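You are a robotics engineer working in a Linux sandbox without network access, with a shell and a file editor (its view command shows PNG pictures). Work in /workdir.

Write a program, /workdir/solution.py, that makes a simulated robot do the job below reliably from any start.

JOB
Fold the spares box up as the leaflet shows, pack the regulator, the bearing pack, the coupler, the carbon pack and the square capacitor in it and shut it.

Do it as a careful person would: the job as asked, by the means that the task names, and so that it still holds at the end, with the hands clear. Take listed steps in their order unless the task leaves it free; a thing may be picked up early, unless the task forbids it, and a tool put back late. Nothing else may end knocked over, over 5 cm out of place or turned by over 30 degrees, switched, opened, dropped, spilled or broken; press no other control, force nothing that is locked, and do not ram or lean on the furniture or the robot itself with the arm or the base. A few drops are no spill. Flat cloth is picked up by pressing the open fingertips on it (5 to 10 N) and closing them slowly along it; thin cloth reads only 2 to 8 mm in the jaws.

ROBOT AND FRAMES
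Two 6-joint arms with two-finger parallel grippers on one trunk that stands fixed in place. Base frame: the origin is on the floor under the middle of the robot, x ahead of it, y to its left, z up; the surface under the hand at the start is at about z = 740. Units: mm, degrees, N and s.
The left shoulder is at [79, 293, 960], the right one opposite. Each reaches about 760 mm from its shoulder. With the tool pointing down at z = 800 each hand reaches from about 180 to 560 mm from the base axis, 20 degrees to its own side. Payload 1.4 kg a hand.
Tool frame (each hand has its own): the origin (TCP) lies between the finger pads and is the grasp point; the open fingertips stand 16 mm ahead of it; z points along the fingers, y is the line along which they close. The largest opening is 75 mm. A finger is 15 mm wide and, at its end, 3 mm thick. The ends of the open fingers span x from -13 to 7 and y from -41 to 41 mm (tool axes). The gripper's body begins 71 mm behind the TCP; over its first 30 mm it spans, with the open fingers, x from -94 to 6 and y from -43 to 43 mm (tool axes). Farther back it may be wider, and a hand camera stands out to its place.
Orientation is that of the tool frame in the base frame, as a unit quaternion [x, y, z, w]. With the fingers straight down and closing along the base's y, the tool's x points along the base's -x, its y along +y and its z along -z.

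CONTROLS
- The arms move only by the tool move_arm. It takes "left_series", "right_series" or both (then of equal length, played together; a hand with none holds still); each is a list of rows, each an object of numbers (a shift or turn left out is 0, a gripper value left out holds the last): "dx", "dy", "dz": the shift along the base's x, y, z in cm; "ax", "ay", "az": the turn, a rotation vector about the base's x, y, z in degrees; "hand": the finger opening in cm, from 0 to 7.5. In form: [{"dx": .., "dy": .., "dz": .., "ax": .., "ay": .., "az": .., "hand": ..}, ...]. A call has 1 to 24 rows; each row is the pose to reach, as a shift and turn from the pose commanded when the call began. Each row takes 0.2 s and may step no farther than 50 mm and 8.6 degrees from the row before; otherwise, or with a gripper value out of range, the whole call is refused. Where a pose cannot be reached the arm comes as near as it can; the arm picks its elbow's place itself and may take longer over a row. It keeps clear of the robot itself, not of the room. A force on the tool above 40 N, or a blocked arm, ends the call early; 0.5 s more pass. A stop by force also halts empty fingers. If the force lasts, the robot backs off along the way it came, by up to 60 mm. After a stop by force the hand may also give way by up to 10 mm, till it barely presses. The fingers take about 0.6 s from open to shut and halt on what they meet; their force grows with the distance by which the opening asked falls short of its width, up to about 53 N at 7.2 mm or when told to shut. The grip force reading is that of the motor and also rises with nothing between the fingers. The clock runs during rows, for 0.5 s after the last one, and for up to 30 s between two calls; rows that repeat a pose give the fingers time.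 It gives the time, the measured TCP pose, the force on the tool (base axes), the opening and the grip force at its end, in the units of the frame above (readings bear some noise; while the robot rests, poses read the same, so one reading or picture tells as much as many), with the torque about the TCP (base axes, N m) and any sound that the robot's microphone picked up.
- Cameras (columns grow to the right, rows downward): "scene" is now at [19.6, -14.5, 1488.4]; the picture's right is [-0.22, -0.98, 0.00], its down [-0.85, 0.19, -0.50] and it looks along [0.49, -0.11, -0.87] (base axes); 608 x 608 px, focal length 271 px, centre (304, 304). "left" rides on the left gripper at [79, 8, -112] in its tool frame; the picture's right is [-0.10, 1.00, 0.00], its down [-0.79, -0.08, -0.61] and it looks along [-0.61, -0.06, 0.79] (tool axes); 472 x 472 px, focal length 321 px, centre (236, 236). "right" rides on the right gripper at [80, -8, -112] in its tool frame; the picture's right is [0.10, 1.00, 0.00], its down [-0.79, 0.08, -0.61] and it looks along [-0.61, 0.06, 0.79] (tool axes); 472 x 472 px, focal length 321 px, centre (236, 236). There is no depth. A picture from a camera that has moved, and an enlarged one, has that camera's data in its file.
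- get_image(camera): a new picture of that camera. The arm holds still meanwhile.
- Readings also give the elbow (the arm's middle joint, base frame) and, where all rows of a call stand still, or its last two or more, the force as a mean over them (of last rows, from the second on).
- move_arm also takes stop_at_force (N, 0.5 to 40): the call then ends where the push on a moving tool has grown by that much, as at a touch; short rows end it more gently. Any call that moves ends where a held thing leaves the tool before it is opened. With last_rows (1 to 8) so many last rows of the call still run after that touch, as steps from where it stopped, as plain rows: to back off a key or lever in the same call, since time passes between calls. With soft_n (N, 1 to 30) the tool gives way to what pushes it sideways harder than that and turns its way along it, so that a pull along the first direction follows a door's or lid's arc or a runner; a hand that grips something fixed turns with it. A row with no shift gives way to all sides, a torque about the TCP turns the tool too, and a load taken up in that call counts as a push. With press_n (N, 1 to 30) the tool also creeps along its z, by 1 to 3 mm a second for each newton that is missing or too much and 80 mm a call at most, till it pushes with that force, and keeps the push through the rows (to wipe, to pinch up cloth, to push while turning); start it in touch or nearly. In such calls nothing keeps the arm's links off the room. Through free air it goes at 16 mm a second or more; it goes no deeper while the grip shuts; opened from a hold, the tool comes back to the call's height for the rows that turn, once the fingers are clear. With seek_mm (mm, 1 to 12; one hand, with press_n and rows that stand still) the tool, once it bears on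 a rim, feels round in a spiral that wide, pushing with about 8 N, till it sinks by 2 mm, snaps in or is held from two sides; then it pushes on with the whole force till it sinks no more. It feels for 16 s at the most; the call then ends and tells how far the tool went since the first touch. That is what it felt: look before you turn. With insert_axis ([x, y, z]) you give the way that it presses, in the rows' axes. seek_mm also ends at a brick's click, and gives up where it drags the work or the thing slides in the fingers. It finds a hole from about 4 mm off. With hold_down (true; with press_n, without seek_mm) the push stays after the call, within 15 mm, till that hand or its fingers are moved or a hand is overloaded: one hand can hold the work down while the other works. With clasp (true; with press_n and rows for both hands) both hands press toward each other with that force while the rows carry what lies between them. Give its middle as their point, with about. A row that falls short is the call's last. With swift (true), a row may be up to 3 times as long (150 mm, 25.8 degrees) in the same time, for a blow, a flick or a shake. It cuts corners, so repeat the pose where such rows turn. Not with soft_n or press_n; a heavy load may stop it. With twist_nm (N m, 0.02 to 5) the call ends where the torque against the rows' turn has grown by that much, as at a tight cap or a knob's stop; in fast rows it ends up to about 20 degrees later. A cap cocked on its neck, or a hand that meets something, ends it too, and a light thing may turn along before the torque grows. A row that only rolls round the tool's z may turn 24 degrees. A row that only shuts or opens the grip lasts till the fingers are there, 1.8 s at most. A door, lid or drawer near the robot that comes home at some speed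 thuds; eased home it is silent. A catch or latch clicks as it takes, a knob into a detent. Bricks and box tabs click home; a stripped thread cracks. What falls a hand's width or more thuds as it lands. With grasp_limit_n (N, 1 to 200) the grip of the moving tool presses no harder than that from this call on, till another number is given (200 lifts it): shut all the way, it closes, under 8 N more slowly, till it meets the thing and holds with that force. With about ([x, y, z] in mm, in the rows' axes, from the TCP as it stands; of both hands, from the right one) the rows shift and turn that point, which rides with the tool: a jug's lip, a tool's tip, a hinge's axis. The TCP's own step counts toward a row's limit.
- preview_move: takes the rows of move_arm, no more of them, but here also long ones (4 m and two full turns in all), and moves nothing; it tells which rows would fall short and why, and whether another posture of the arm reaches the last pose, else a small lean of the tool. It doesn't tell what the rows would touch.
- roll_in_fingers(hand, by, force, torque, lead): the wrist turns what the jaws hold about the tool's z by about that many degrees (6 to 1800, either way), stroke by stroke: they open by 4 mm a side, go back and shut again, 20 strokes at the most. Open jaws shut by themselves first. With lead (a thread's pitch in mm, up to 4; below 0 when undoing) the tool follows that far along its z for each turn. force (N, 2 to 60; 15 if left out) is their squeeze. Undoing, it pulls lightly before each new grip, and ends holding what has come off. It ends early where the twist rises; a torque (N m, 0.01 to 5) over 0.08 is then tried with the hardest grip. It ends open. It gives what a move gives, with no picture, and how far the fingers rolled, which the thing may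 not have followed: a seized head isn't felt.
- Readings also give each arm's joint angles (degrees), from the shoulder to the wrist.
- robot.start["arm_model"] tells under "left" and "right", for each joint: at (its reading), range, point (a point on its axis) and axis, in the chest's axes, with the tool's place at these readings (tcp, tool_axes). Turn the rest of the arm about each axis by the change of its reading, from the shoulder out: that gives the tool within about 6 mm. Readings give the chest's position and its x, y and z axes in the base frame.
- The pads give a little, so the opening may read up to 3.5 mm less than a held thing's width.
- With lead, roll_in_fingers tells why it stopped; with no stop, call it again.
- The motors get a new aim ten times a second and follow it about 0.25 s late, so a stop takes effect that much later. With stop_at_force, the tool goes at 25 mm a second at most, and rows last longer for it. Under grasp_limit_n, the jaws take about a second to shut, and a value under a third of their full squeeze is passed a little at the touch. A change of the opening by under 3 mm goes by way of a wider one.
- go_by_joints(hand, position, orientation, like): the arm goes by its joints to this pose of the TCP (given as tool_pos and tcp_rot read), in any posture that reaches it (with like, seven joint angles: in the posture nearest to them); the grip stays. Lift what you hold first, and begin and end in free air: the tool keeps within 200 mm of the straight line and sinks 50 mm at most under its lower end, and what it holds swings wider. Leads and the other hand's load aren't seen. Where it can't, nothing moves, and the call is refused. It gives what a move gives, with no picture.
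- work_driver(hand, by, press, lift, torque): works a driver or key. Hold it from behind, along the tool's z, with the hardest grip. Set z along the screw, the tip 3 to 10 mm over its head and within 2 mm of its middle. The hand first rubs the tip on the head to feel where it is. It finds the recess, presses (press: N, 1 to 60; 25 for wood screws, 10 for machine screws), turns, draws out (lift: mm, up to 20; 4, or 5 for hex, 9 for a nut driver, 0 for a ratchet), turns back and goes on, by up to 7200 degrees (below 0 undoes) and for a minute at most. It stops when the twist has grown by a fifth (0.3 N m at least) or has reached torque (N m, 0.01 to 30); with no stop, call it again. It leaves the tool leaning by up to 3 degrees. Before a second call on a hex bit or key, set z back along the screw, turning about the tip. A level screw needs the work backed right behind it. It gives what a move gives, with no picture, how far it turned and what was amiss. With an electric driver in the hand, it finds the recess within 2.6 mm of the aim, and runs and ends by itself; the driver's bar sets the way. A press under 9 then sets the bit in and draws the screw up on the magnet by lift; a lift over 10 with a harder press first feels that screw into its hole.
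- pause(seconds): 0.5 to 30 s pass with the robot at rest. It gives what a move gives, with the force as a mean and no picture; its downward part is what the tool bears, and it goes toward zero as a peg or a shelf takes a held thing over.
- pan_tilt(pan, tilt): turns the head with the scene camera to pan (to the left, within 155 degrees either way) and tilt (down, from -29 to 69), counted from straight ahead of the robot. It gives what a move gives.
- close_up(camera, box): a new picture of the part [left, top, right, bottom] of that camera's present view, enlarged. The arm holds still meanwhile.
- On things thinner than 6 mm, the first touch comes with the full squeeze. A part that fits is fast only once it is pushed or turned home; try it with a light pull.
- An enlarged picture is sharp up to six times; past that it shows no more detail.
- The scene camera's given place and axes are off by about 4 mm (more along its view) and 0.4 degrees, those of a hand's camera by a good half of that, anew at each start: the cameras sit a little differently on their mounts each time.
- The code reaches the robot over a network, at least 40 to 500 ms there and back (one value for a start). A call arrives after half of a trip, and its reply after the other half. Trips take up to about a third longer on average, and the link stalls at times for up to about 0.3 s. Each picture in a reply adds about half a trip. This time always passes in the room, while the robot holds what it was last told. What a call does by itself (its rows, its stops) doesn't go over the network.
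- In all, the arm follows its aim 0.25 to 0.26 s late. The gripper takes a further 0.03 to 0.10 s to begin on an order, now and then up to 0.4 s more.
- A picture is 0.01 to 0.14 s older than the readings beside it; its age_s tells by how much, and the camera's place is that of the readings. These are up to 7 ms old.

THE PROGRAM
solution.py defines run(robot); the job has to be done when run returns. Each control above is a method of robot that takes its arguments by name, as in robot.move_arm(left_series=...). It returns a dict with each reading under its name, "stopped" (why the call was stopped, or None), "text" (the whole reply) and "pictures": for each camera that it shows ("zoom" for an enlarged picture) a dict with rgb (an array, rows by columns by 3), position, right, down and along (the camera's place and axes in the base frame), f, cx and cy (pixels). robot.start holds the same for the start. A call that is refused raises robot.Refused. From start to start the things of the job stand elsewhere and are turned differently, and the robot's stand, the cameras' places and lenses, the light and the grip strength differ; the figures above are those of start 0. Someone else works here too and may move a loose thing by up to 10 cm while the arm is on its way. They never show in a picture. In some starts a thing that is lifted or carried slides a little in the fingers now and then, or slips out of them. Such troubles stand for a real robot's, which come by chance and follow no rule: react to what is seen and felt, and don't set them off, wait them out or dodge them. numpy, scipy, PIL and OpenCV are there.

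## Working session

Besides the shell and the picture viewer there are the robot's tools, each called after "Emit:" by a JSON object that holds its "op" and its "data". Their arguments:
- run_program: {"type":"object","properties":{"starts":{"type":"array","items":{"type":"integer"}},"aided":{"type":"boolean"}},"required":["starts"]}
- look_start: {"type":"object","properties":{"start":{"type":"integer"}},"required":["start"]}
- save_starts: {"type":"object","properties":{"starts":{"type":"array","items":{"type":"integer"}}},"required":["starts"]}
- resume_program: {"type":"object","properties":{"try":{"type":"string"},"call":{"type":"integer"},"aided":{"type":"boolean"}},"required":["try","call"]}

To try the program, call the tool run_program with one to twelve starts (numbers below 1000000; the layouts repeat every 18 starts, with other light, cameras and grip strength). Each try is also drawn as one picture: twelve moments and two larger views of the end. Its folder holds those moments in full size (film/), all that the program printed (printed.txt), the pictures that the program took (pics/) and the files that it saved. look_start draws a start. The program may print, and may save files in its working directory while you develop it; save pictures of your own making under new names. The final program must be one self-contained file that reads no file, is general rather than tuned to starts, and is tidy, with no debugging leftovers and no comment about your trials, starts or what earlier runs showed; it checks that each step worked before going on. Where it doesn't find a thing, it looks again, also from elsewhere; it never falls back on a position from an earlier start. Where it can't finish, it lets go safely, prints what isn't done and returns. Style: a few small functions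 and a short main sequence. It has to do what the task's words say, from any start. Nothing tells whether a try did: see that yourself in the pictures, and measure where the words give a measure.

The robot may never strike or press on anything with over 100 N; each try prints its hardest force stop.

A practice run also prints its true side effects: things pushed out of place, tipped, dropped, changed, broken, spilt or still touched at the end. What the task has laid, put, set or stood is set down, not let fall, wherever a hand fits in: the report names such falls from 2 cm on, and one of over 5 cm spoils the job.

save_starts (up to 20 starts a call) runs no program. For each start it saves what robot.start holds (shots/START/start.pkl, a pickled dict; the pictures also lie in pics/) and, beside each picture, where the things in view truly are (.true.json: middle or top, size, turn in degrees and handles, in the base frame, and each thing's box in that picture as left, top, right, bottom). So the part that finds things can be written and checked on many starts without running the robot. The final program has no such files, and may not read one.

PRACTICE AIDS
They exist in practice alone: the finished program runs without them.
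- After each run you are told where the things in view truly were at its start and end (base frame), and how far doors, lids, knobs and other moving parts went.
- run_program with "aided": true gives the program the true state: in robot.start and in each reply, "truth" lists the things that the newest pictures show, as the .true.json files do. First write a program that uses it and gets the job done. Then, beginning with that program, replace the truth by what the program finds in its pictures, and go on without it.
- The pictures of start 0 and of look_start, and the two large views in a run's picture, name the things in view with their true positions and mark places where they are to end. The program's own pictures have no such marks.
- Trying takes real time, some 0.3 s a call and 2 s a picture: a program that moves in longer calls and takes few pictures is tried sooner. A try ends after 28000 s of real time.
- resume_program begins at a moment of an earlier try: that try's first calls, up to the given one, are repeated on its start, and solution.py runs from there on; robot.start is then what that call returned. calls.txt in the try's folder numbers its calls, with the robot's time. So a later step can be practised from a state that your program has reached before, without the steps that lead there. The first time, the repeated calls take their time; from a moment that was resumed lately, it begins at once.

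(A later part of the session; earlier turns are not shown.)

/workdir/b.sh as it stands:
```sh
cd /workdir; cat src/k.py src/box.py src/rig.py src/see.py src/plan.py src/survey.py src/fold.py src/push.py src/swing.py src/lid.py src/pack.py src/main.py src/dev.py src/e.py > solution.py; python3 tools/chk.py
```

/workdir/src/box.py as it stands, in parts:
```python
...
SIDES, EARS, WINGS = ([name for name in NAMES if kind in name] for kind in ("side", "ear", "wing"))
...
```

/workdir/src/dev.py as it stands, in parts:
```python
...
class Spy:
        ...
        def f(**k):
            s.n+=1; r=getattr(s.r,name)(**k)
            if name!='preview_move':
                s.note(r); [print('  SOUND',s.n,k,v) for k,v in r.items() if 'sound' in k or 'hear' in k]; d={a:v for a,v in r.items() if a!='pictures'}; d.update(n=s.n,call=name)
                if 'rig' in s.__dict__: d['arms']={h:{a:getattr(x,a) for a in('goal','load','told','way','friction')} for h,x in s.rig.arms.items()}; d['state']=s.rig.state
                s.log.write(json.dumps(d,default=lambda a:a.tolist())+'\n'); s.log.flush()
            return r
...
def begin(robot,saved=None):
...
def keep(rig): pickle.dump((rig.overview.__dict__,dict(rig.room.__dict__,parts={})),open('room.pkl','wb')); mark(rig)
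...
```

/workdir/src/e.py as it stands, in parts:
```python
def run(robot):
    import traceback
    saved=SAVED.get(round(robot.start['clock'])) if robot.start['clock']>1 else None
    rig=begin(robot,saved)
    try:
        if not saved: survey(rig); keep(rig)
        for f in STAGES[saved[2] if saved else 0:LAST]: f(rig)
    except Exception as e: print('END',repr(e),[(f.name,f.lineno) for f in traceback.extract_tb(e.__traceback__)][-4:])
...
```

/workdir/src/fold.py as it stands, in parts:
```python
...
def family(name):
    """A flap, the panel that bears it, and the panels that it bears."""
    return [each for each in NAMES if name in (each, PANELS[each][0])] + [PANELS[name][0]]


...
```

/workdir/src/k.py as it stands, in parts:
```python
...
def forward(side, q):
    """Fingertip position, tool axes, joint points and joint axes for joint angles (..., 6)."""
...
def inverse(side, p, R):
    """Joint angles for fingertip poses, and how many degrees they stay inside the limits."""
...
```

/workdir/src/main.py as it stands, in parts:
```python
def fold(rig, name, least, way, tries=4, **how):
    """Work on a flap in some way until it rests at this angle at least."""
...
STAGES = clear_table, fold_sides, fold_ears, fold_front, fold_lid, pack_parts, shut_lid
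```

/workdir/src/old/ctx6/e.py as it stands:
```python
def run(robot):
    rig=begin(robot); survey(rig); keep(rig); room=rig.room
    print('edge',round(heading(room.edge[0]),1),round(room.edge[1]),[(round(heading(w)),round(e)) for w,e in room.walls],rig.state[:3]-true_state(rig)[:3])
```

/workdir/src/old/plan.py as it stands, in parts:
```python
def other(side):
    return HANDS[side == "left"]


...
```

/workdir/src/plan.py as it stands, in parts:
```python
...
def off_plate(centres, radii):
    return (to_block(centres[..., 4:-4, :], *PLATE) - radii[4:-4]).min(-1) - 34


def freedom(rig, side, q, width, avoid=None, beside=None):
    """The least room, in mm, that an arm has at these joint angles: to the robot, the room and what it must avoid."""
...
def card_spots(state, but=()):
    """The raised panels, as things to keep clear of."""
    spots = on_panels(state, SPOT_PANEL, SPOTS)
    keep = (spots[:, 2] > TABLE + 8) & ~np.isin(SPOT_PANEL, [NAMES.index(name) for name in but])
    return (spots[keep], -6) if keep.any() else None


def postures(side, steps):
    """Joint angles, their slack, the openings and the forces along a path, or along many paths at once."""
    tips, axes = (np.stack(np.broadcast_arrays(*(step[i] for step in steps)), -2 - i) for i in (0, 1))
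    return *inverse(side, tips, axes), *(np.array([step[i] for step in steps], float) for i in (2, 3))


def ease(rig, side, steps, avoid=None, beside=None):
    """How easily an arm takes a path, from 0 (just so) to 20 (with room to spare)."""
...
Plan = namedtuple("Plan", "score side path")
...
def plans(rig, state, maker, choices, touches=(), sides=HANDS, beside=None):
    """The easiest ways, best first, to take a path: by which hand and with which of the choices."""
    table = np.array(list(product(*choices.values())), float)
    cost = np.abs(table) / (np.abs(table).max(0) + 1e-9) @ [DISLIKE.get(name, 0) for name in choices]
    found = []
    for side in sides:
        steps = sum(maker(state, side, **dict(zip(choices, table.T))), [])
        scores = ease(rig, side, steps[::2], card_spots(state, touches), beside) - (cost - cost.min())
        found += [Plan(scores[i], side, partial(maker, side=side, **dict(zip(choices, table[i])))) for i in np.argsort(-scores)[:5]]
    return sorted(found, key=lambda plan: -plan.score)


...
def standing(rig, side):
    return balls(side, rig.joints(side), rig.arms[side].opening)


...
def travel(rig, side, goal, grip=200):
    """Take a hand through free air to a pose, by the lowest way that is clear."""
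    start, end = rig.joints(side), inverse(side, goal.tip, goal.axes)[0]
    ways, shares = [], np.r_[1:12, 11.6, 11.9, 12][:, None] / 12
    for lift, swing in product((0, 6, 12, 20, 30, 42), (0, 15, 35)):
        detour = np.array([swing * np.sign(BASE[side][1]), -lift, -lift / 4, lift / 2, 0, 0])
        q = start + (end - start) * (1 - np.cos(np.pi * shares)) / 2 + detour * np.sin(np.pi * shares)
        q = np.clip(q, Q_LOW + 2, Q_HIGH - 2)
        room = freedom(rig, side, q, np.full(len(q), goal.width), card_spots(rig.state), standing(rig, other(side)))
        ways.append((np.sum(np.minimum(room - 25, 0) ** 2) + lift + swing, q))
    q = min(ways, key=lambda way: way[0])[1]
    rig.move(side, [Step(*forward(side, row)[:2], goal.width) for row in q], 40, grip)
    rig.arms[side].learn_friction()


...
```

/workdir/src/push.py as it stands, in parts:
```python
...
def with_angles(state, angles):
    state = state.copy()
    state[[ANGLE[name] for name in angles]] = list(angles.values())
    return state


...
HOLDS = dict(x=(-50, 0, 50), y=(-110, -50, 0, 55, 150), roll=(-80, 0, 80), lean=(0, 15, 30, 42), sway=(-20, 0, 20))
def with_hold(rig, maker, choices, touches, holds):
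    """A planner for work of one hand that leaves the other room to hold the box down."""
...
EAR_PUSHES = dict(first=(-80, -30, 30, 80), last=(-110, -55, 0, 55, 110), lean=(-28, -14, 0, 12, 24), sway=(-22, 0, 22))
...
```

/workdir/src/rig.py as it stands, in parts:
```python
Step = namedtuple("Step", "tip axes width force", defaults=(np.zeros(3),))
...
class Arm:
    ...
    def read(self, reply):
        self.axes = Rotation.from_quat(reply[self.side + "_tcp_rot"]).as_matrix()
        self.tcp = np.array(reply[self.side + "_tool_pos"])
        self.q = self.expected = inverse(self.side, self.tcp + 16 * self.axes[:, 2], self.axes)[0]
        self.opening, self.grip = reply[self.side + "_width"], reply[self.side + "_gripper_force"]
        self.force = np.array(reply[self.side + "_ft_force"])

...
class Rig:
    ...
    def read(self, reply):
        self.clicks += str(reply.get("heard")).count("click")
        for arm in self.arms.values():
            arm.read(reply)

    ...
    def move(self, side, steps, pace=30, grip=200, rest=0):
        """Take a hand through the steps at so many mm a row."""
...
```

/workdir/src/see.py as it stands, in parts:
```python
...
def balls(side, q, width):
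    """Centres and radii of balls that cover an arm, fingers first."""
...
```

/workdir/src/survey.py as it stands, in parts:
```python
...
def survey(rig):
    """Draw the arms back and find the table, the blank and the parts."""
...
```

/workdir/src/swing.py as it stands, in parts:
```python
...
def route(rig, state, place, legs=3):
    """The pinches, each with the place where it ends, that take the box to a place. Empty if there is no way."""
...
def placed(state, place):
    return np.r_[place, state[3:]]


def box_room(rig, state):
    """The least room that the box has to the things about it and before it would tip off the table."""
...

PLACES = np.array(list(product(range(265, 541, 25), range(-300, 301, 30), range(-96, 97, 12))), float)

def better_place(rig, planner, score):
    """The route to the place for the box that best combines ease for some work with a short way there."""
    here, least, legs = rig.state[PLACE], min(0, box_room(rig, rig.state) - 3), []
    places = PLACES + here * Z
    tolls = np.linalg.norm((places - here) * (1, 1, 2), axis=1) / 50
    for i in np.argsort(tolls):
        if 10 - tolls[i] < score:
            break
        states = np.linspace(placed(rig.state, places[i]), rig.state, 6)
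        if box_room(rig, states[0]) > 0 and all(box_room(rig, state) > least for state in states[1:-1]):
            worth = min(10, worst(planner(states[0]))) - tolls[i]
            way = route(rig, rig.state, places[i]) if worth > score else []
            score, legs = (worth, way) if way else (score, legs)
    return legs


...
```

```bash
cd /workdir; cat src/pack.py src/main.py src/dev.py src/e.py; cat tools/dry.py tools/off.py
```

```text
def reach_path(state, side, part, spare, lean, turn, goal=None, goals=None):
    """Jaws come down on both sides of a part, where it lies or where it is to lie."""
    axes = rot(Z, part.yaw + turn) @ rot(Y, -lean) @ DOWN
    foot = part.centre - part.size[2] / 2 * Z if goals is None else goals[np.int_(goal)]
    tip = foot + 9 * axes[..., 2] * (1, 1, 0) + (max(7, part.size[2] - 16) + abs(lean) / 12) * Z
    low = Step(tip, axes, min(75, max(part.size[:2]) + spare))
    return [raised(drawn_back(low, 45), 45), raised(drawn_back(low, 15), 30), low],


LEANS = (-15, 0, 12, 22, 30, 37, 43, 48, 52)
TURNS = np.add.outer((0, 90, 180, 270), (0, -8, 8)).ravel()


@contextmanager
def lifted(rig, name):
    """Leave a part out of the things to keep clear of."""
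    part = rig.room.parts.pop(name)
    try:
        yield part
    finally:
        rig.room.parts.setdefault(name, part)


def plan_carry(rig, state, name, goals, turns=TURNS):
    """The easiest plans to take a part up and to set it down nearly level at one of some places."""
    found = []
    with lifted(rig, name) as part:
        for side, lean in product(HANDS, LEANS):
            take = partial(reach_path, part=part, lean=lean, spare=25)
            pick = plans(rig, state, take, dict(turn=range(0, 360, 15) if name == "coupler" else TURNS), sides=[side])[0]
            for tilt in (0, 10, 20) if pick.score > -8 else ():
                put = partial(reach_path, part=part._replace(yaw=state[2]), lean=lean - tilt, spare=8, goals=goals)
                team = pick, plans(rig, state, put, dict(goal=range(len(goals)), turn=turns), sides=[side])[0]
                found.append((min(worst(team), 8) - tilt / 5 - abs(lean - 15) / 8, team))
    return max(found, key=lambda way: way[0], default=(0, (pick, pick)))[1]


def aim_at(rig, name, part, pick):
    """Hover over a part until it is seen to lie still where the jaws are aimed, and tell where that is."""
    planned = part
    for tries in range(5):
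        head = pick.path(rig.state, part=part)[0][0]
        rig.move(pick.side, [head], 15) if tries else travel(rig, pick.side, head)
        seen = sight_part(rig, pick.side, name, part)
        period = 90 if part.size[0] == part.size[1] else 180
        twist = (name != "coupler") * ((seen.yaw - planned.yaw + period / 2) % period - period / 2)
        if np.linalg.norm(seen.centre - planned.centre) > 30 or abs(twist) > 15:
            break
        part, moved = seen._replace(yaw=planned.yaw + twist), np.linalg.norm(seen.centre - part.centre)
        if tries and moved < 4:
            return part
    raise Trouble(f"the {name} has moved")


def sight_part(rig, side, name, part):
    found = sightings(rig, hand_view(rig, side), name, part.centre, 45)
    [note(rig, f"hand {name[:3]} {part.score:.2f}", part=(name, part)) for part in found]
    if not found or found[0].score < 0.35:
        raise Trouble(f"the {name} is not under the hand")
    return found[0]


def carry(rig, name, pick, place):
    """Take a part up and set it down elsewhere."""
    side, arm = pick.side, rig.arms[pick.side]
    show(pick, place)
    if worst((pick, place)) < -5:
        raise Trouble(f"the {name} is out of reach")

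    def holding(steps, pace, rest=0):
        rig.move(side, [step._replace(width=0) for step in steps], pace, grip=25, rest=rest)
        note(rig, f"w{arm.opening:.0f}")
        if arm.opening < 12:
            raise Trouble(f"the {name} is not in the jaws")
    with lifted(rig, name) as part:
        high, low, down = pick.path(rig.state, part=aim_at(rig, name, part, pick))[0]
        rig.move(side, [low, down], 12)
        holding([down], 12, rest=12)
        holding([low, high], 20)
        high, low, down = place.path(rig.state)[0]
        travel(rig, side, high._replace(width=0), grip=25)
        holding([low, down, down._replace(force=-2 * Z)], 10)
        rig.move(side, [step._replace(width=arm.opening + 12) for step in [down] * 4 + [low, high]], 12)
        goal = place.path.keywords["goals"][int(place.path.keywords["goal"])]
        turned = place.path.keywords["turn"] - pick.path.keywords["turn"]
        rig.room.parts[name] = part._replace(centre=goal + part.size[2] / 2 * Z, yaw=rig.state[2] + turned)
    after_carry(rig, side, name)


WORK = np.array([370, -120, TABLE])


def to_box(rig, points):
    """How far places on the table are from the box, as seen from above."""
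    gaps = cdist(points[:, :2], on_panels(rig.state, SPOT_PANEL, SPOTS)[:, :2]).min(1)
    return np.where(panel_at((points - (*rig.state[:2], 0)) @ rot(Z, rig.state[2])) == 0, 0, gaps)


def free_places(rig, name):
    """The places where a part would lie clear of everything else."""
    spots, others = MAP[::5, ::5].reshape(-1, 3), [part.centre for key, part in rig.room.parts.items() if key != name]
    return spots[(rig.room.distance(spots) > 50) & (rig.room.inside_edge(spots) > 45) & rig.room.known[cells_of(spots)]
                 & (cdist(spots, others).min(1) > 72) & (cdist(spots, list(BASE.values())).min(1) < 700) & (to_box(rig, spots) > 50)]


def out_of_the_way(rig, points):
    return np.minimum(np.linalg.norm(points - WORK, axis=1), 270) + 2 * np.minimum(to_box(rig, points) - 70, 0)


def clear_away(rig, name):
    """Set a part aside if it lies on the blank or where the box will be worked on."""
    here, spots = rig.room.parts[name].centre, free_places(rig, name)
    gain = out_of_the_way(rig, spots) - out_of_the_way(rig, here[None]) - np.linalg.norm(spots - here, axis=1) / 8
    spots = spots[np.argsort(-gain)[:min(60, np.sum(gain > 30))]]
    for first in range(0, len(spots), 5):
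        team = plan_carry(rig, rig.state, name, spots[first:first + 5], range(0, 360, 15))
        if worst(team) > -2:
            return carry(rig, name, *team)


def berth(state, name):
    R, t = panel_frames(state)["floor"]
    return (t + R @ (*KINDS[name].berth, CARD / 2))[None]


def pack_planner(rig):
    """A planner for reaching every part's place in the box with a hand that leans little."""
    def planner(state):
        firm = Plan(rig.room.inside_edge(panel_frames(state)["floor"][1]) - 95, None, None)
        return [firm] + [plans(rig, state, partial(reach_path, part=part._replace(yaw=state[2]), lean=22, spare=8, goals=berth(state, name)),
                               dict(goal=[0], turn=TURNS), sides=[min(HANDS, key=lambda side: np.linalg.norm(BASE[side] - part.centre))])[0]
                         for name, part in rig.room.parts.items()]
    return planner


def pack(rig, name):
    """Put a part in its place in the box, or else where it can be taken up in a better way."""
    team = plan_carry(rig, rig.state, name, berth(rig.state, name))
    if worst(team) > -2:
        carry(rig, name, *team)
        rig.packed.append(name)
    else:
        spots = free_places(rig, name)
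        spots = spots[np.argsort(cdist(spots, list(BASE.values())).max(1) - 2 * np.minimum(to_box(rig, spots), 90))]
        carry(rig, name, *plan_carry(rig, rig.state, name, spots[:36:3], range(0, 360, 15)))


def fold(rig, name, least, way, tries=4, **how):
    """Work on a flap in some way until it rests at this angle at least."""
    while flap(rig.state, name)[1] < least:
        if not tries:
            raise Trouble(f"the {name} does not stay folded")
        tries -= 1
        stage(rig, way, name)
        try:
            way(rig, name, **how)
        except Trouble as trouble:
            print(f"{name}: {trouble}")
            withdraw(rig)
        review(rig, name)


def handle(rig, name, way, done, tries=6):
    """Move a part in some way until that has worked, and find it anew after any mishap."""
    for _ in range(tries):
        stage(rig, way, name)
        try:
            way(rig, name)
            park(rig, *HANDS)
            if done(name):
                return
        except Trouble as trouble:
            print(trouble)
            withdraw(rig)
            locate(rig, name)
    raise Trouble(f"the {name} could not be moved")


def clear_table(rig):
    for _ in range(2):
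        for name in sorted(KINDS, key=lambda name: out_of_the_way(rig, rig.room.parts[name].centre[None])):
            handle(rig, name, clear_away, bool)


def fold_sides(rig):
    for name in sorted(SIDES, key=lambda name: -worst(peel_planner(rig, name)(rig.state))):
        fold(rig, name, 5, peel)
        fold(rig, name, 82, squeeze, tries=6, peak=146)


def fold_ears(rig):
    for name in EARS:
        fold(rig, name, 80, push_ear, peak=155)


def fold_front(rig):
    if rig.state[ANGLE["wall top"]] < 50:
        fold(rig, "front wall", 9, bow, peak=55)
        fold(rig, "front wall", 25, raise_wall)
        fold(rig, "wall top", 55, squeeze, peak=125)
    fold(rig, "front wall", 30, raise_wall)
    fold(rig, "wall top", 170, roll_wall)


def fold_lid(rig):
    fold(rig, "back wall", 16, bow, peak=70)
    for name, least, peak in ((WINGS[1], 85, 148), ("lid flap", 58, 120), (WINGS[0], 85, 148)):
        fold(rig, name, 20, grab, peak=85)
    for name, least, peak in ((WINGS[0], 85, 148), (WINGS[1], 85, 148), ("lid flap", 58, 120)):
        fold(rig, name, least, squeeze, peak=peak)


def pack_parts(rig):
    arrange(rig, pack_planner(rig))
    for name in KINDS:
        if name not in rig.packed:
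            handle(rig, name, pack, rig.packed.count)


def shut_lid(rig):
    fold(rig, "lid", 82, shut, tries=1)


STAGES = clear_table, fold_sides, fold_ears, fold_front, fold_lid, pack_parts, shut_lid


# ---- development only
import pickle, json, copy
np.set_printoptions(precision=1, suppress=True, linewidth=200)
class Spy:
    def __init__(s, robot, n=0): s.r=robot; s.n=n; s.start=robot.start; s.Refused=robot.Refused; s.T={}; s.log=open('log.jsonl','w'); s.marks=open('marks.pkl','wb'); s.note(robot.start)
    def note(s, r):
        s.fresh={t['name']:t for t in r.get('truth',[])}; s.T.update(s.fresh); s.last=r
    def __getattr__(s, name):
        def f(**k):
            s.n+=1; r=getattr(s.r,name)(**k)
            if name!='preview_move':
                s.note(r); [print('  SOUND',s.n,k,v) for k,v in r.items() if 'sound' in k or 'hear' in k]; d={a:v for a,v in r.items() if a!='pictures'}; d.update(n=s.n,call=name)
                if 'rig' in s.__dict__: d['arms']={h:{a:getattr(x,a) for a in('goal','load','told','way','friction')} for h,x in s.rig.arms.items()}; d['state']=s.rig.state
                s.log.write(json.dumps(d,default=lambda a:a.tolist())+'\n'); s.log.flush()
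            return r
        return f
def short(n): return ''.join(w[0] for w in n.split())
def true_state(rig):
    T=rig.robot.fresh; s=rig.state.copy()
    if 'spares box' in T: b=T['spares box']; s[:3]=*b['centre'][:2],s[2]+(b['yaw']-s[2]+180)%360-180
    for n,i in ANGLE.items():
        if 'spares box '+n in T: s[i]=T['spares box '+n]['now']
    return s
def cheat(rig):
    scene_view(rig,on_panels(true_state(rig),RIM_PANEL,RIM_POINT)); rig.state=true_state(rig)
    rig.spread[:17]=0; rig.spread[:,:17]=0; rig.doubt(list(range(17)),[.5,.5,.4]+[.2 if 'spares box '+n in rig.robot.fresh else 3 for n in NAMES[1:]])
SEEN={}
def tell(rig,tag='',side=None):
    T=rig.robot.fresh; b=T.get('spares box',{}); x=''
    if side: a=rig.arms[side]; B=rot(Z,-rig.state[2]); I=lambda v:np.round(v).astype(int); x=f"w{a.opening:.0f} g{a.grip:.0f} F{I(-B@a.force)} at{I(B@(rig.tool(side).tip-[*rig.state[:2],TABLE]))} dp{I(B@(forward(side,a.q)[0]-forward(side,a.goal)[0]))}"
    print(f"[{rig.robot.n}] {tag} {x} box {[int(v) for v in b.get('centre',[])[:2]+[b.get('yaw',0)]]}{' tilt%d'%b['tilt'] if b.get('tilt') else ''} "+' '.join(f"{short(n[11:])}={t['now']:.0f}" for n,t in sorted(T.items()) if abs(t.get('now',0)-SEEN.get(n,0))>.9)); SEEN.update({n:t['now'] for n,t in T.items() if abs(t.get('now',0)-SEEN.get(n,0))>.9})
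def mark(rig):
    d={k:v for k,v in rig.__dict__.items() if k not in('robot','arms','overview','room')}; d['parts']={k:tuple(v) for k,v in rig.room.parts.items()} if hasattr(rig,'room') else {}
    pickle.dump((rig.robot.n,d,{h:a.__dict__ for h,a in rig.arms.items()},None),rig.robot.marks); rig.robot.marks.flush()
def begin(robot,saved=None):
    rig=Rig.__new__(Rig)
    if saved:
        import glob
        f=open(glob.glob('/workdir/runs/%s*/marks.pkl'%saved[0])[0],'rb'); M={}
        try:
            while 1: m=pickle.load(f); M[m[0]]=m[1:]
        except EOFError: pass
        d,arms,ov=M[saved[1]]; rig.__dict__.update(d); rig.robot=Spy(robot,saved[1]); rig.arms={}
        for h in arms: rig.arms[h]=Arm.__new__(Arm); rig.arms[h].__dict__.update(arms[h]); rig.arms[h].friction=FRICTION.copy() if rig.arms[h].friction.ndim==1 else rig.arms[h].friction; rig.arms[h].grip=0
        rig.overview=View.__new__(View); rig.room=Room.__new__(Room); rig.overview.__dict__,rig.room.__dict__=pickle.load(open(glob.glob('/workdir/runs/%s*/room.pkl'%saved[0])[0],'rb')); rig.room.parts={k:Part(*v) for k,v in d['parts'].items()}; keep(rig)
    else:
        rig.__init__(Spy(robot)); rig.overview=View(rig,'scene',robot.start['pictures']['scene'])
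    rig.robot.rig=rig
    return rig
_move=Rig.move
def _m(s,*a,**k):
    mark(s); r=_move(s,*a,**k); mark(s); return r
Rig.move=_m
def show(*ps): print('  plan',' | '.join(f"{p.side[0]}{p.score:.0f} "+' '.join(f'{k[:2]}={v:.0f}' for k,v in p.path.keywords.items() if isinstance(v,(float,int))) for p in ps if p.path))
def stage(rig,way,name): mark(rig); rig.way=way.__name__; print(f'\n== [{rig.robot.n}] {way.__name__} {name}',end=' ',flush=True)
def review(rig,*names):
    for h in HANDS:
        if rig.tool(h).tip[2]<TABLE+200: rig.robot.get_image(camera=h)
    park(rig,*HANDS); cheat(rig); tell(rig,'RESULT')
def travel_lid(rig): cheat(rig)
def after_carry(rig,side,name):
    try: sight_part(rig,side,name,rig.room.parts[name])
    except Trouble as e: print(e)
def cheat_tell(rig): scene_view(rig,on_panels(true_state(rig),RIM_PANEL,RIM_POINT)); tell(rig,'   ')
def check(rig): cheat(rig); tell(rig)

def keep(rig): pickle.dump((rig.overview.__dict__,dict(rig.room.__dict__,parts={})),open('room.pkl','wb')); mark(rig)
def note(rig,text,part=None):
    t=rig.robot.fresh.get(part[0]) if part and part[1] else None
    print(text,np.r_[(part[1].centre-t['centre'])[:2],(part[1].yaw-t['yaw']+45)%90-45].round().astype(int) if t else '',end='; ')
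def run(robot):
    import traceback
    saved=SAVED.get(round(robot.start['clock'])) if robot.start['clock']>1 else None
    rig=begin(robot,saved)
    try:
        if not saved: survey(rig); keep(rig)
        for f in STAGES[saved[2] if saved else 0:LAST]: f(rig)
    except Exception as e: print('END',repr(e),[(f.name,f.lineno) for f in traceback.extract_tb(e.__traceback__)][-4:])
SAVED={}; LAST=9
# kinematic dry run: dry.py layout...
exec(open('/workdir/tools/off.py').read())
import traceback
class Fake:
    n=0; fresh={}
    def pause(s,**k): pass
def send(s,side,aims,grip):
    a=s.arms[side]; q=np.array([q for q,w in aims]); s.rows+=len(aims)+3
    a.q=a.expected=a.told=a.goal; a.opening=max(a.width,30 if s.way in('pack','clear_away') else 0); a.grip=10
Rig.send=send
def mv(s,side,steps,*a,**k):
    q,sl,w,_=postures(side,steps); f=freedom(s,side,q,w,None,standing(s,other(side))).min()
    if f<-6 or sl.min()<0: print(f'!!{sys._getframe(1).f_code.co_name} {side[0]} free{f:.0f} slack{sl.min():.0f}',end=' ')
    _move(s,side,steps,*a,**k)
Rig.move=mv
look=tell=note=mark=after_carry=locate=lambda *a,**k:99
sight_part=lambda rig,side,name,part:part
def stage(rig,way,name):
    rig.way=way.__name__
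    rig.tag=f'{way.__name__[:5]}:{short(name)}'
def show(*ps): print(rig.tag,''.join(f"{p.side[0]}{p.score:.0f}" for p in ps if p.side)+(f"@{ps[0].path.keywords['lean']}/{ps[1].path.keywords['lean']}{UV(ps[1].path.keywords['goals'][int(ps[1].path.keywords['goal'])])}" if rig.way in('pack','clear_away') else ''),end=' ',flush=True)
def travel_lid(rig): rig.state=with_angles(rig.state,{'back wall':90,'lid':58})
def review(rig,*names):
    park(rig,*HANDS)
    if not names: print(f'>{UV(rig.state)}{rig.state[2]:.0f}'.replace(' ',''),end=' '); return
    n=names[0]; a=rig.state[ANGLE[n]]
    rig.state=with_angles(rig.state,dict(peel={n:13},push_ear={n:88},bow={n:20},raise_wall={n:40},roll_wall={'front wall':90,'wall top':85,'inner wall':95},grab={n:43},shut={n:92},squeeze={n:69,'front wall':15} if n=='wall top' else {n:70} if n=='lid flap' else {n:50 if a<30 else 88})[rig.way])
for s in map(int,sys.argv[1:]):
    rig=room(s); rig.robot=Fake(); rig.rows=0; rig.way=''; t=time.time(); print('##',s,end=' '); park(rig,*HANDS)
    try:
        for f in STAGES: rig.tag=rig.way=f.__name__; f(rig)
    except Exception as e: print('END',repr(e),[(f.name,f.lineno) for f in traceback.extract_tb(e.__traceback__)][-2:])
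    print(f'cpu {time.time()-t:.0f} sim {rig.rows/5:.0f}',flush=True)
import glob,pickle,time,sys,os
exec(open('/workdir/solution.py').read())
os.chdir('/tmp')
def load(run,n):
    class R: start={'truth':[]}; Refused=Exception
    return begin(R,(run,n))
def room(s):
    st,r,state=pickle.load(open('/workdir/tools/rooms.pkl','rb'))[s]
    class R: start=st
    rig=Rig(R); rig.room=Room.__new__(Room); rig.room.__dict__=r; r['parts']={k:Part(*v) for k,v in r['parts'].items()}; rig.state=state; return rig
UV=lambda p:(int((p[0]+p[1])/2**.5),int((p[0]-p[1])/2**.5))
```

```bash
cd /workdir; python3 - <<'E'
import re
def sub(f,a,b):
    s=open(f).read(); assert s.count(a)==1,(f,a,s.count(a)); open(f,'w').write(s.replace(a,b))
sub('src/plan.py','''        room = freedom(rig, side, q, np.full(len(q), goal.width), card_spots(rig.state), standing(rig, other(side)))
        ways.append((np.sum(np.minimum(room - 25, 0) ** 2) + lift + swing, q))
    q = min(ways, key=lambda way: way[0])[1]
    rig.move(side, [Step(*forward(side, row)[:2], goal.width) for row in q], 40, grip)
''','''        poses = forward(side, q)[:2]
        room = freedom(rig, side, q, np.full(len(q), goal.width), card_spots(rig.state), standing(rig, other(side)))
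        room[inverse(side, *poses)[1] < 0] = -100
        ways.append((np.sum(np.minimum(room - 25, 0) ** 2) + lift + swing, poses))
    rig.move(side, [Step(*pose, goal.width) for pose in zip(*min(ways, key=lambda way: way[0])[1])], 40, grip)
''')
sub('src/plan.py','''        scores = ease(rig, side, steps[::2], card_spots(state, touches), beside) - (cost - cost.min())
        found += [Plan(scores[i], side, partial(maker, side=side, **dict(zip(choices, table[i])))) for i in np.argsort(-scores)[:5]]
''','''        scores = ease(rig, side, steps, card_spots(state, touches), beside) - (cost - cost.min())
        found += [Plan(scores[i], side, partial(maker, side=side, **dict(zip(choices, table[i])))) for i in np.argsort(-scores)[:5]]
''')
sub('src/push.py','''range(-300, 301, 30), range(-96, 97, 12))), float)''','''range(-300, 301, 30), range(95, 236, 10))), float)''')
sub('src/push.py','''    places = PLACES + here * Z
    tolls = np.linalg.norm((places - here) * (1, 1, 2), axis=1) / 50
''','''    tolls = np.linalg.norm((PLACES - here) * (1, 1, 2), axis=1) / 50
''')
sub('src/push.py','''        states = np.linspace(placed(rig.state, places[i]), rig.state, 6)
''','''        states = np.linspace(placed(rig.state, PLACES[i]), rig.state, 8)
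''')
sub('src/push.py','''route(rig, rig.state, places[i])''','''route(rig, rig.state, PLACES[i])''')
sub('src/main.py','''    for name, least, peak in ((WINGS[1], 85, 148), ("lid flap", 58, 120), (WINGS[0], 85, 148)):
        fold(rig, name, 20, grab, peak=85)
    for name, least, peak in ((WINGS[0], 85, 148), (WINGS[1], 85, 148), ("lid flap", 58, 120)):
        fold(rig, name, least, squeeze, peak=peak)
''','''    for name in (WINGS[1], "lid flap", WINGS[0]):
        fold(rig, name, 20, grab, peak=85)
    for name in WINGS:
        fold(rig, name, 85, squeeze, peak=148)
    fold(rig, "lid flap", 58, squeeze, peak=120)
''')
s=open('src/dev.py').read()
s=s.replace("import pickle, json, copy\n","import pickle, json, copy, time as _t\n")
open('src/dev.py','w').write(s)
open('src/e.py','w').write('''def run(robot):
    import traceback, contextlib
    saved=SAVED.get(round(robot.start['clock'])) if robot.start['clock']>1 else None
    rig=begin(robot,saved); msg='DONE'
    with open('dbg.txt','w',buffering=1) as f, contextlib.redirect_stdout(f):
      try:
        if not saved: survey(rig); keep(rig)
        for g in STAGES[saved[2] if saved else 0:LAST]: g(rig)
      except Exception as e: msg='END %r %s'%(e,[(f.name,f.lineno) for f in traceback.extract_tb(e.__traceback__)][-3:]); print(msg)
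    print(msg,'cpu %.0f'%_t.process_time())
SAVED={}; LAST=9
''')
E
sh b.sh; export OMP_NUM_THREADS=1; (timeout 560 python3 tools/dry.py 0 2 4 > /tmp/d1.txt 2>&1 &) ; timeout 560 python3 tools/dry.py 7 1 3 > /tmp/d2.txt 2>&1; cat /tmp/d1.txt /tmp/d2.txt
```

```text
## 0 clear:sc l20l20@12/12(438, 268) peel:rs r20 squee:rs r20 squee:rs r19 peel:ls r20 squee:ls r20 squee:ls r20 push_:rfe l15r12 >(194,321)21 push_:rbe l12r16 push_:lfe r18l10 >(91,388)117 push_:lbe r13l13 >(166,420)153 bow:fw l14 raise:fw l12r13 >(127,424)153 squee:wt r11 raise:fw l16r12 >(148,403)153 roll_:wt l12r13 bow:bw r20 >(187,399)129 grab:llw r13 >(187,399)165 grab:lf r20 >(307,350)177 grab:rlw r12 squee:rlw r7 >(307,350)165 squee:llw r10 squee:lf r20 pack_parts l9l20l8r10l11 pack:r r-4r20@43/43(141, 254) pack:r r20r9@12/12(297, 408) pack:bp l11l10@37/37(361, 374) pack:c l15l17@22/22(305, 346) pack:cp l2l4@48/48(315, 292) pack:sc l20l11@12/12(248, 327) shut:l r20l17l15r18 cpu 205 sim 1065
## 2 clear:c r20r17@30/30(325, 579) peel:ls r20 squee:ls r20 squee:ls r20 peel:rs l13 squee:rs r4 squee:rs r19 push_:rfe l14r19 >(176,304)81 >(194,321)21 push_:rbe l12r16 push_:lfe r18l17 >(74,371)117 push_:lbe r10l13 >(208,378)153 bow:fw l20 >(152,364)153 raise:fw l12r10 squee:wt r8 raise:fw l16r10 roll_:wt l12r10 bow:bw r20 >(194,321)141 grab:llw r10 >(229,357)165 grab:lf r15 >(258,258)213 grab:rlw r16 >(240,240)201 squee:rlw r16 squee:llw r20 squee:lf r20 >(258,258)201 pack_parts r11l9r10l10r20 pack:r l12l10@12/12(284, 311) pack:bp r7r9@43/43(315, 246) pack:c r11r13@30/30(254, 256) pack:cp l10l8@30/30(230, 206) pack:sc l8l8@52/52(197, 274) >(275,275)189 shut:l r15l13l20r17 cpu 247 sim 1082
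## 4 clear:bp l20l12@30/30(452, 395) clear:sc l20l20@22/22(438, 325) clear:cp r20r20@37/37(395, 509) clear:r l20l20@12/12(424, 226) peel:ls r20 squee:ls r20 squee:ls r20 peel:rs r19 squee:rs r20 squee:rs r20 >(127,424)123 push_:rfe l13r17 ## 7 clear:cp r20r20@37/37(381, 523) clear:sc l20l20@12/12(367, 197) clear:c r20r15@37/37(424, 367) peel:rs r19 squee:rs r19 squee:rs r15 peel:ls r10 squee:ls r13 squee:ls r19 >(77,332)129 push_:rfe l12r15 >(152,364)105 >(152,364)105 >(152,364)105 push_:rbe r-6r-6 right back ear: there is no room for the hands
>(173,342)117 push_:lfe r13l10 >(120,289)141 push_:lbe r10l12 bow:fw l-20 front wall: there is no room for the hands
>(77,332)141 raise:fw l16r6 squee:wt r14 raise:fw l16r6 roll_:wt l12r6 >(95,350)129 bow:bw r11 >(272,314)117 grab:llw r10 >(205,417)21 >(205,417)21 >(205,417)21 grab:lf l-1 >(169,381)57 grab:rlw l17 >(148,403)33 squee:rlw r12 >(205,417)33 squee:llw l11 >(77,332)-15 squee:lf r13 >(95,350)-3 pack_parts l10r10r9l11l20 pack:r r20r10@22/22(92, 290) pack:bp r7r9@43/43(38, 337) pack:c r15r9@37/37(98, 352) pack:cp r20r9@37/27(99, 408) pack:sc l10l7@0/-10(157, 359) >(56,353)-3 >(56,353)-3 >(56,353)-3 shut:l l-4r3r18l5 !!shut l free-10 slack59 !!shut l free-9 slack63 cpu 396 sim 1251
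## 1 peel:rs l20 squee:rs l20 squee:rs l20 peel:ls l20 squee:ls l20 squee:ls l20 >(417,205)180 push_:rfe l16r18 >(395,226)216 push_:rbe r12l19 push_:lfe l15r14 >(342,173)228 push_:lbe l15r13 bow:fw l20 >(321,194)204 raise:fw l12r15 >(321,194)192 squee:wt l12 raise:fw l20r12 roll_:wt l20r12 bow:bw r20 >(321,194)156 grab:llw r15 >(321,194)180 grab:lf r20 >(321,194)204 grab:rlw r13 >(321,194)192 squee:rlw r14 squee:llw r20 squee:lf r20 pack_parts l11l9l20l11l10 pack:r l-0l6@0/0(339, 251) pack:bp l20l9@12/12(380, 192) pack:c l9l7@48/48(318, 192) pack:cp l7l7@48/38(302, 139) pack:sc l20l11@12/12(258, 201) shut:l r19l20l19r17 cpu 70 sim 1027
## 3 clear:c l20l20@12/12(452, 282) clear:r r20r20@37/37(381, 523) peel:ls r20 squee:ls r20 squee:ls r20 >(176,304)145 peel:rs l15 >(176,304)133 squee:rs r10 squee:rs r19 push_:rfe l18r14 >(314,272)37 push_:rbe l6r11 push_:lfe r19l14 >(176,304)133 push_:lbe r2l14 Traceback (most recent call last):
  File "<stdin>", line 19, in <module>
  File "<stdin>", line 3, in sub
AssertionError: ('src/push.py', 'range(-300, 301, 30), range(-96, 97, 12))), float)', 0)
```

```bash
cd /workdir; grep -n "PLACES\|places" src/push.py | cat -A | cut -c1-170
```

```text
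(no output)
```

```bash
cd /workdir; grep -n "PLACES" src/*.py | cut -c1-150; head -5 src/swing.py
```

```text
src/swing.py:68:PLACES = np.array(list(product(range(265, 541, 25), range(-300, 301, 30), range(-96, 97, 12))), float)
src/swing.py:74:    places = PLACES + here * Z


def pinch_path(state, side, name, moves, **how):
    """Pinch a standing wall, carry it through some moves (each a turn and a shift), and let go at the last."""
    at, out = stance(state, name, **how), polar(40, state[ANGLE[name]])[0]
```

```bash
cd /workdir; cat > tools/ed.py <<'E'
import glob
def sub(a,b):
    fs=[f for f in glob.glob('/workdir/src/*.py') if a in open(f).read()]
    if len(fs)!=1 or open(fs[0]).read().count(a)!=1: print('EDIT FAILED',fs,a[:80]); return
    s=open(fs[0]).read(); open(fs[0],'w').write(s.replace(a,b))
def redef(name,text):
    "replace a top-level def/class (up to the next top-level statement)"
    import re
    pat=re.compile(r'^(?:@\w+\n)?(?:def|class) %s\b.*?\n(?=\n\n\S|\Z)'%name,re.S|re.M)
    fs=[f for f in glob.glob('/workdir/src/*.py') if pat.search(open(f).read())]
    if len(fs)!=1: print('REDEF FAILED',name,fs); return
    s=open(fs[0]).read(); open(fs[0],'w').write(pat.sub(lambda m:text.lstrip('\n'),s,1))
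E
python3 - <<'E'
exec(open('/workdir/tools/ed.py').read())
sub('''range(-300, 301, 30), range(-96, 97, 12))), float)''','''range(-300, 301, 30), range(85, 236, 10))), float)''')
sub('''    places = PLACES + here * Z
    tolls = np.linalg.norm((places - here) * (1, 1, 2), axis=1) / 50
''','''    tolls = np.linalg.norm((PLACES - here) * (1, 1, 2), axis=1) / 50
''')
sub('''        states = np.linspace(placed(rig.state, places[i]), rig.state, 6)
''','''        states = np.linspace(placed(rig.state, PLACES[i]), rig.state, 8)
''')
sub('''route(rig, rig.state, places[i])''','''route(rig, rig.state, PLACES[i])''')
sub('''    for name, least, peak in ((WINGS[1], 85, 148), ("lid flap", 58, 120), (WINGS[0], 85, 148)):
        fold(rig, name, 20, grab, peak=85)
    for name, least, peak in ((WINGS[0], 85, 148), (WINGS[1], 85, 148), ("lid flap", 58, 120)):
        fold(rig, name, least, squeeze, peak=peak)
''','''    for name in (WINGS[1], "lid flap", WINGS[0]):
        fold(rig, name, 20, grab, peak=85)
    for name in WINGS:
        fold(rig, name, 85, squeeze, peak=148)
    fold(rig, "lid flap", 58, squeeze, peak=120)
''')
sub("import pickle, json, copy\n","import pickle, json, copy, time as _t\n")
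open('src/e.py','w').write('''def run(robot):
    import traceback, contextlib
    saved=SAVED.get(round(robot.start['clock'])) if robot.start['clock']>1 else None
    rig=begin(robot,saved); msg='DONE'
    with open('dbg.txt','w',buffering=1) as f, contextlib.redirect_stdout(f):
      try:
        if not saved: survey(rig); keep(rig)
        for g in STAGES[saved[2] if saved else 0:LAST]: g(rig)
      except Exception as e: msg='END %r %s'%(e,[(f.name,f.lineno) for f in traceback.extract_tb(e.__traceback__)][-3:]); print(msg)
    print(msg,'cpu %.0f'%_t.process_time())
SAVED={}; LAST=9
''')
E
sh b.sh; cat > /tmp/f.py <<'E'
exec(open('/workdir/tools/off.py').read())
rig=room(7); rig.room.parts={}
rig.state=with_angles(rig.state,{s:88 for s in SIDES})
for name in EARS:
    print(name)
    for yaw in range(85,236,30):
        row=[]
        for xy in ((300,-180),(340,-120),(380,-160),(400,-80),(450,-150)):
            st=placed(rig.state,(*xy,yaw))
            p=plans(rig,st,partial(ear_path,name=name,peak=155),EAR_PUSHES,family(name))[0]
            steps=sum(p.path(st),[]); q,sl,w,_=postures(p.side,steps); c,r=balls(p.side,q,w)
            row.append(f"{'.' if box_room(rig,st)>0 else 'x'}{p.side[0]}{p.score:4.0f}(s{sl.min():3.0f}@{sl.argmin():2d} p{off_plate(c,r).min():3.0f})")
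        print(yaw,*row)
E
OMP_NUM_THREADS=1 python3 /tmp/f.py
```

```text
right front ear
85 xr  20(s 19@ 3 p 81) .l  15(s 17@ 4 p105) xr   7(s 11@ 4 p 70) .l -11(s  4@ 4 p100) xr -54(s-19@ 4 p 53)
115 .r  20(s 24@ 3 p 27) .l  17(s 12@ 5 p 59) .r  16(s 14@ 4 p 70) .l  11(s 30@ 0 p 84) xr  -3(s  5@ 4 p 93)
145 xr  15(s 18@ 9 p 21) xr  17(s 15@ 3 p 42) xr  20(s 22@ 4 p 44) xr  16(s 17@ 4 p 55) xr  17(s 12@ 4 p101)
175 xr -66(s 32@11 p-64) xr -40(s 35@ 4 p-36) xr -11(s 35@11 p -8) xr   7(s 10@ 4 p 11) xr  19(s 29@ 4 p 53)
205 xr -68(s  4@ 0 p-68) xr -67(s 39@ 1 p-61) xr -47(s 18@ 0 p-43) xr -37(s 26@ 0 p-33) xr   7(s  9@ 0 p 11)
235 xr -78(s  0@ 1 p-72) xl -63(s -1@ 0 p-58) xl -70(s  1@ 0 p-58) xl -34(s -1@ 0 p-28) xl -70(s  2@ 0 p-58)
right back ear
85 xr -41(s 11@ 0 p-29) .r -10(s 15@ 0 p -1) xr  13(s 13@10 p 26) .r  -3(s 10@ 0 p  5) xr  14(s 13@ 0 p 43)
115 .r -70(s -1@10 p-60) .r -37(s  3@10 p-28) .r -49(s -2@10 p-39) .r  -9(s  0@10 p -5) xr -29(s -7@10 p-18)
145 xl -73(s 16@ 5 p-68) xl -68(s  1@ 0 p-63) xl -57(s  3@ 7 p-48) xl -40(s -3@11 p-36) xl  -8(s  3@ 7 p  6)
175 xr -74(s -3@ 1 p-68) xl -60(s -1@ 4 p-53) xr -54(s -1@ 1 p-50) xl -21(s -1@ 5 p-12) xr -15(s 12@ 1 p -0)
205 xr -20(s 26@ 1 p-14) xr  13(s 14@ 1 p 16) xr  12(s 15@ 1 p 27) xr  19(s 17@ 0 p 63) xr -23(s 17@ 0 p 91)
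235 xr  -3(s 13@ 1 p 14) xr  10(s 26@ 1 p 28) xr -35(s 13@ 0 p 60) xr   6(s 40@ 0 p 70) xr -66(s 44@ 5 p144)
left front ear
85 xr -21(s 26@10 p 34) .r  -6(s 40@ 9 p 36) xr -50(s 30@ 4 p 90) .r   7(s 20@ 4 p147) xr -20(s -2@ 4 p116)
115 .r  -0(s 26@ 3 p102) .r  17(s 19@ 4 p128) .r  10(s 12@ 4 p115) .r  13(s 13@ 4 p131) xr -24(s -0@ 4 p115)
145 xr  19(s 13@ 3 p 79) xr  15(s 13@ 4 p114) xr   3(s  9@ 4 p 97) xr -33(s -9@ 4 p 87) xr -68(s-26@ 4 p 96)
175 xr  18(s 17@ 3 p 75) xr  -4(s  5@ 3 p 96) xr -25(s -5@ 3 p 80) xr -53(s-19@ 0 p 60) xr -64(s-25@ 3 p 79)
205 xr  18(s 15@ 0 p 34) xr  -3(s  6@ 3 p 62) xr   8(s  9@ 0 p 73) xl  -8(s  4@ 0 p 78) xl -30(s -3@ 0 p 96)
235 xr  11(s 15@ 0 p 32) xr  12(s 14@ 3 p 20) xr  12(s 15@ 0 p 55) xr -13(s  1@ 2 p 13) xr  -4(s  6@ 0 p 59)
left back ear
85 xr -82(s-10@ 2 p-72) .r -76(s-25@ 4 p-65) xr -73(s-30@ 3 p-40) .r -80(s-33@ 5 p-35) xr -73(s-30@10 p 98)
115 .r -18(s  4@10 p -9) .r -29(s -7@10 p-10) .r -15(s -1@ 2 p 26) .r -36(s-10@10 p 20) xr -18(s  1@10 p 49)
145 xr  -9(s 12@10 p 10) xr   3(s 17@10 p 11) xr -25(s 24@11 p 51) xr  15(s 15@10 p 58) xr -57(s 12@ 0 p108)
175 xr -21(s 26@ 3 p 14) xr   3(s 16@ 0 p 52) xr -34(s -1@ 0 p 95) xr  -9(s  1@ 0 p113) xr -77(s -2@ 2 p109)
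205 xr  16(s 16@ 0 p 36) xr   9(s  9@ 3 p134) xr -15(s -0@ 3 p116) xr -30(s -8@ 3 p 81) xr -58(s-22@ 3 p 92)
235 xr  18(s 17@ 0 p 82) xr  -9(s  3@ 3 p 72) xr -24(s -5@ 3 p 89) xl -43(s-14@ 0 p 63) xr -60(s-23@ 3 p 77)
```

```bash
cd /workdir; cat > /tmp/f.py <<'E'
exec(open('/workdir/tools/off.py').read())
rig=room(7)
rig.state=with_angles(rig.state,{s:88 for s in SIDES})
import cProfile,pstats
def go():
  for name in EARS:
    pl=with_hold(rig, partial(ear_path, name=name, peak=155), EAR_PUSHES, family(name), HOLDS)
    for yaw in range(85,236,60):
        for xy in ((340,-120),(400,-80),(450,-150)):
            pl(placed(rig.state,(*xy,yaw)))
cProfile.run('go()','/tmp/p'); pstats.Stats('/tmp/p').sort_stats('cumtime').print_stats(16)
E
OMP_NUM_THREADS=1 python3 /tmp/f.py | cut -c1-140 | tail -20
```

```text
   ncalls  tottime  percall  cumtime  percall filename:lineno(function)
        1    0.000    0.000    6.980    6.980 {built-in method builtins.exec}
        1    0.000    0.000    6.980    6.980 <string>:1(<module>)
        1    0.000    0.000    6.980    6.980 /tmp/f.py:5(go)
       36    0.002    0.000    6.978    0.194 <string>:1051(planner)
       73    0.014    0.000    6.199    0.085 <string>:549(plans)
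      109    0.010    0.000    4.241    0.039 <string>:526(ease)
      109    1.024    0.009    3.506    0.032 <string>:498(freedom)
      109    0.217    0.002    2.373    0.022 <string>:1072(ear_path)
     1127    0.110    0.000    1.849    0.002 <string>:125(panel_frames)
    25960    0.424    0.000    1.832    0.000 <string>:29(rot)
      255    1.530    0.006    1.530    0.006 {built-in method scipy.spatial._distance_pybind.cdist_euclidean}
    28468    0.723    0.000    0.723    0.000 {method 'reduce' of 'numpy.ufunc' objects}
```

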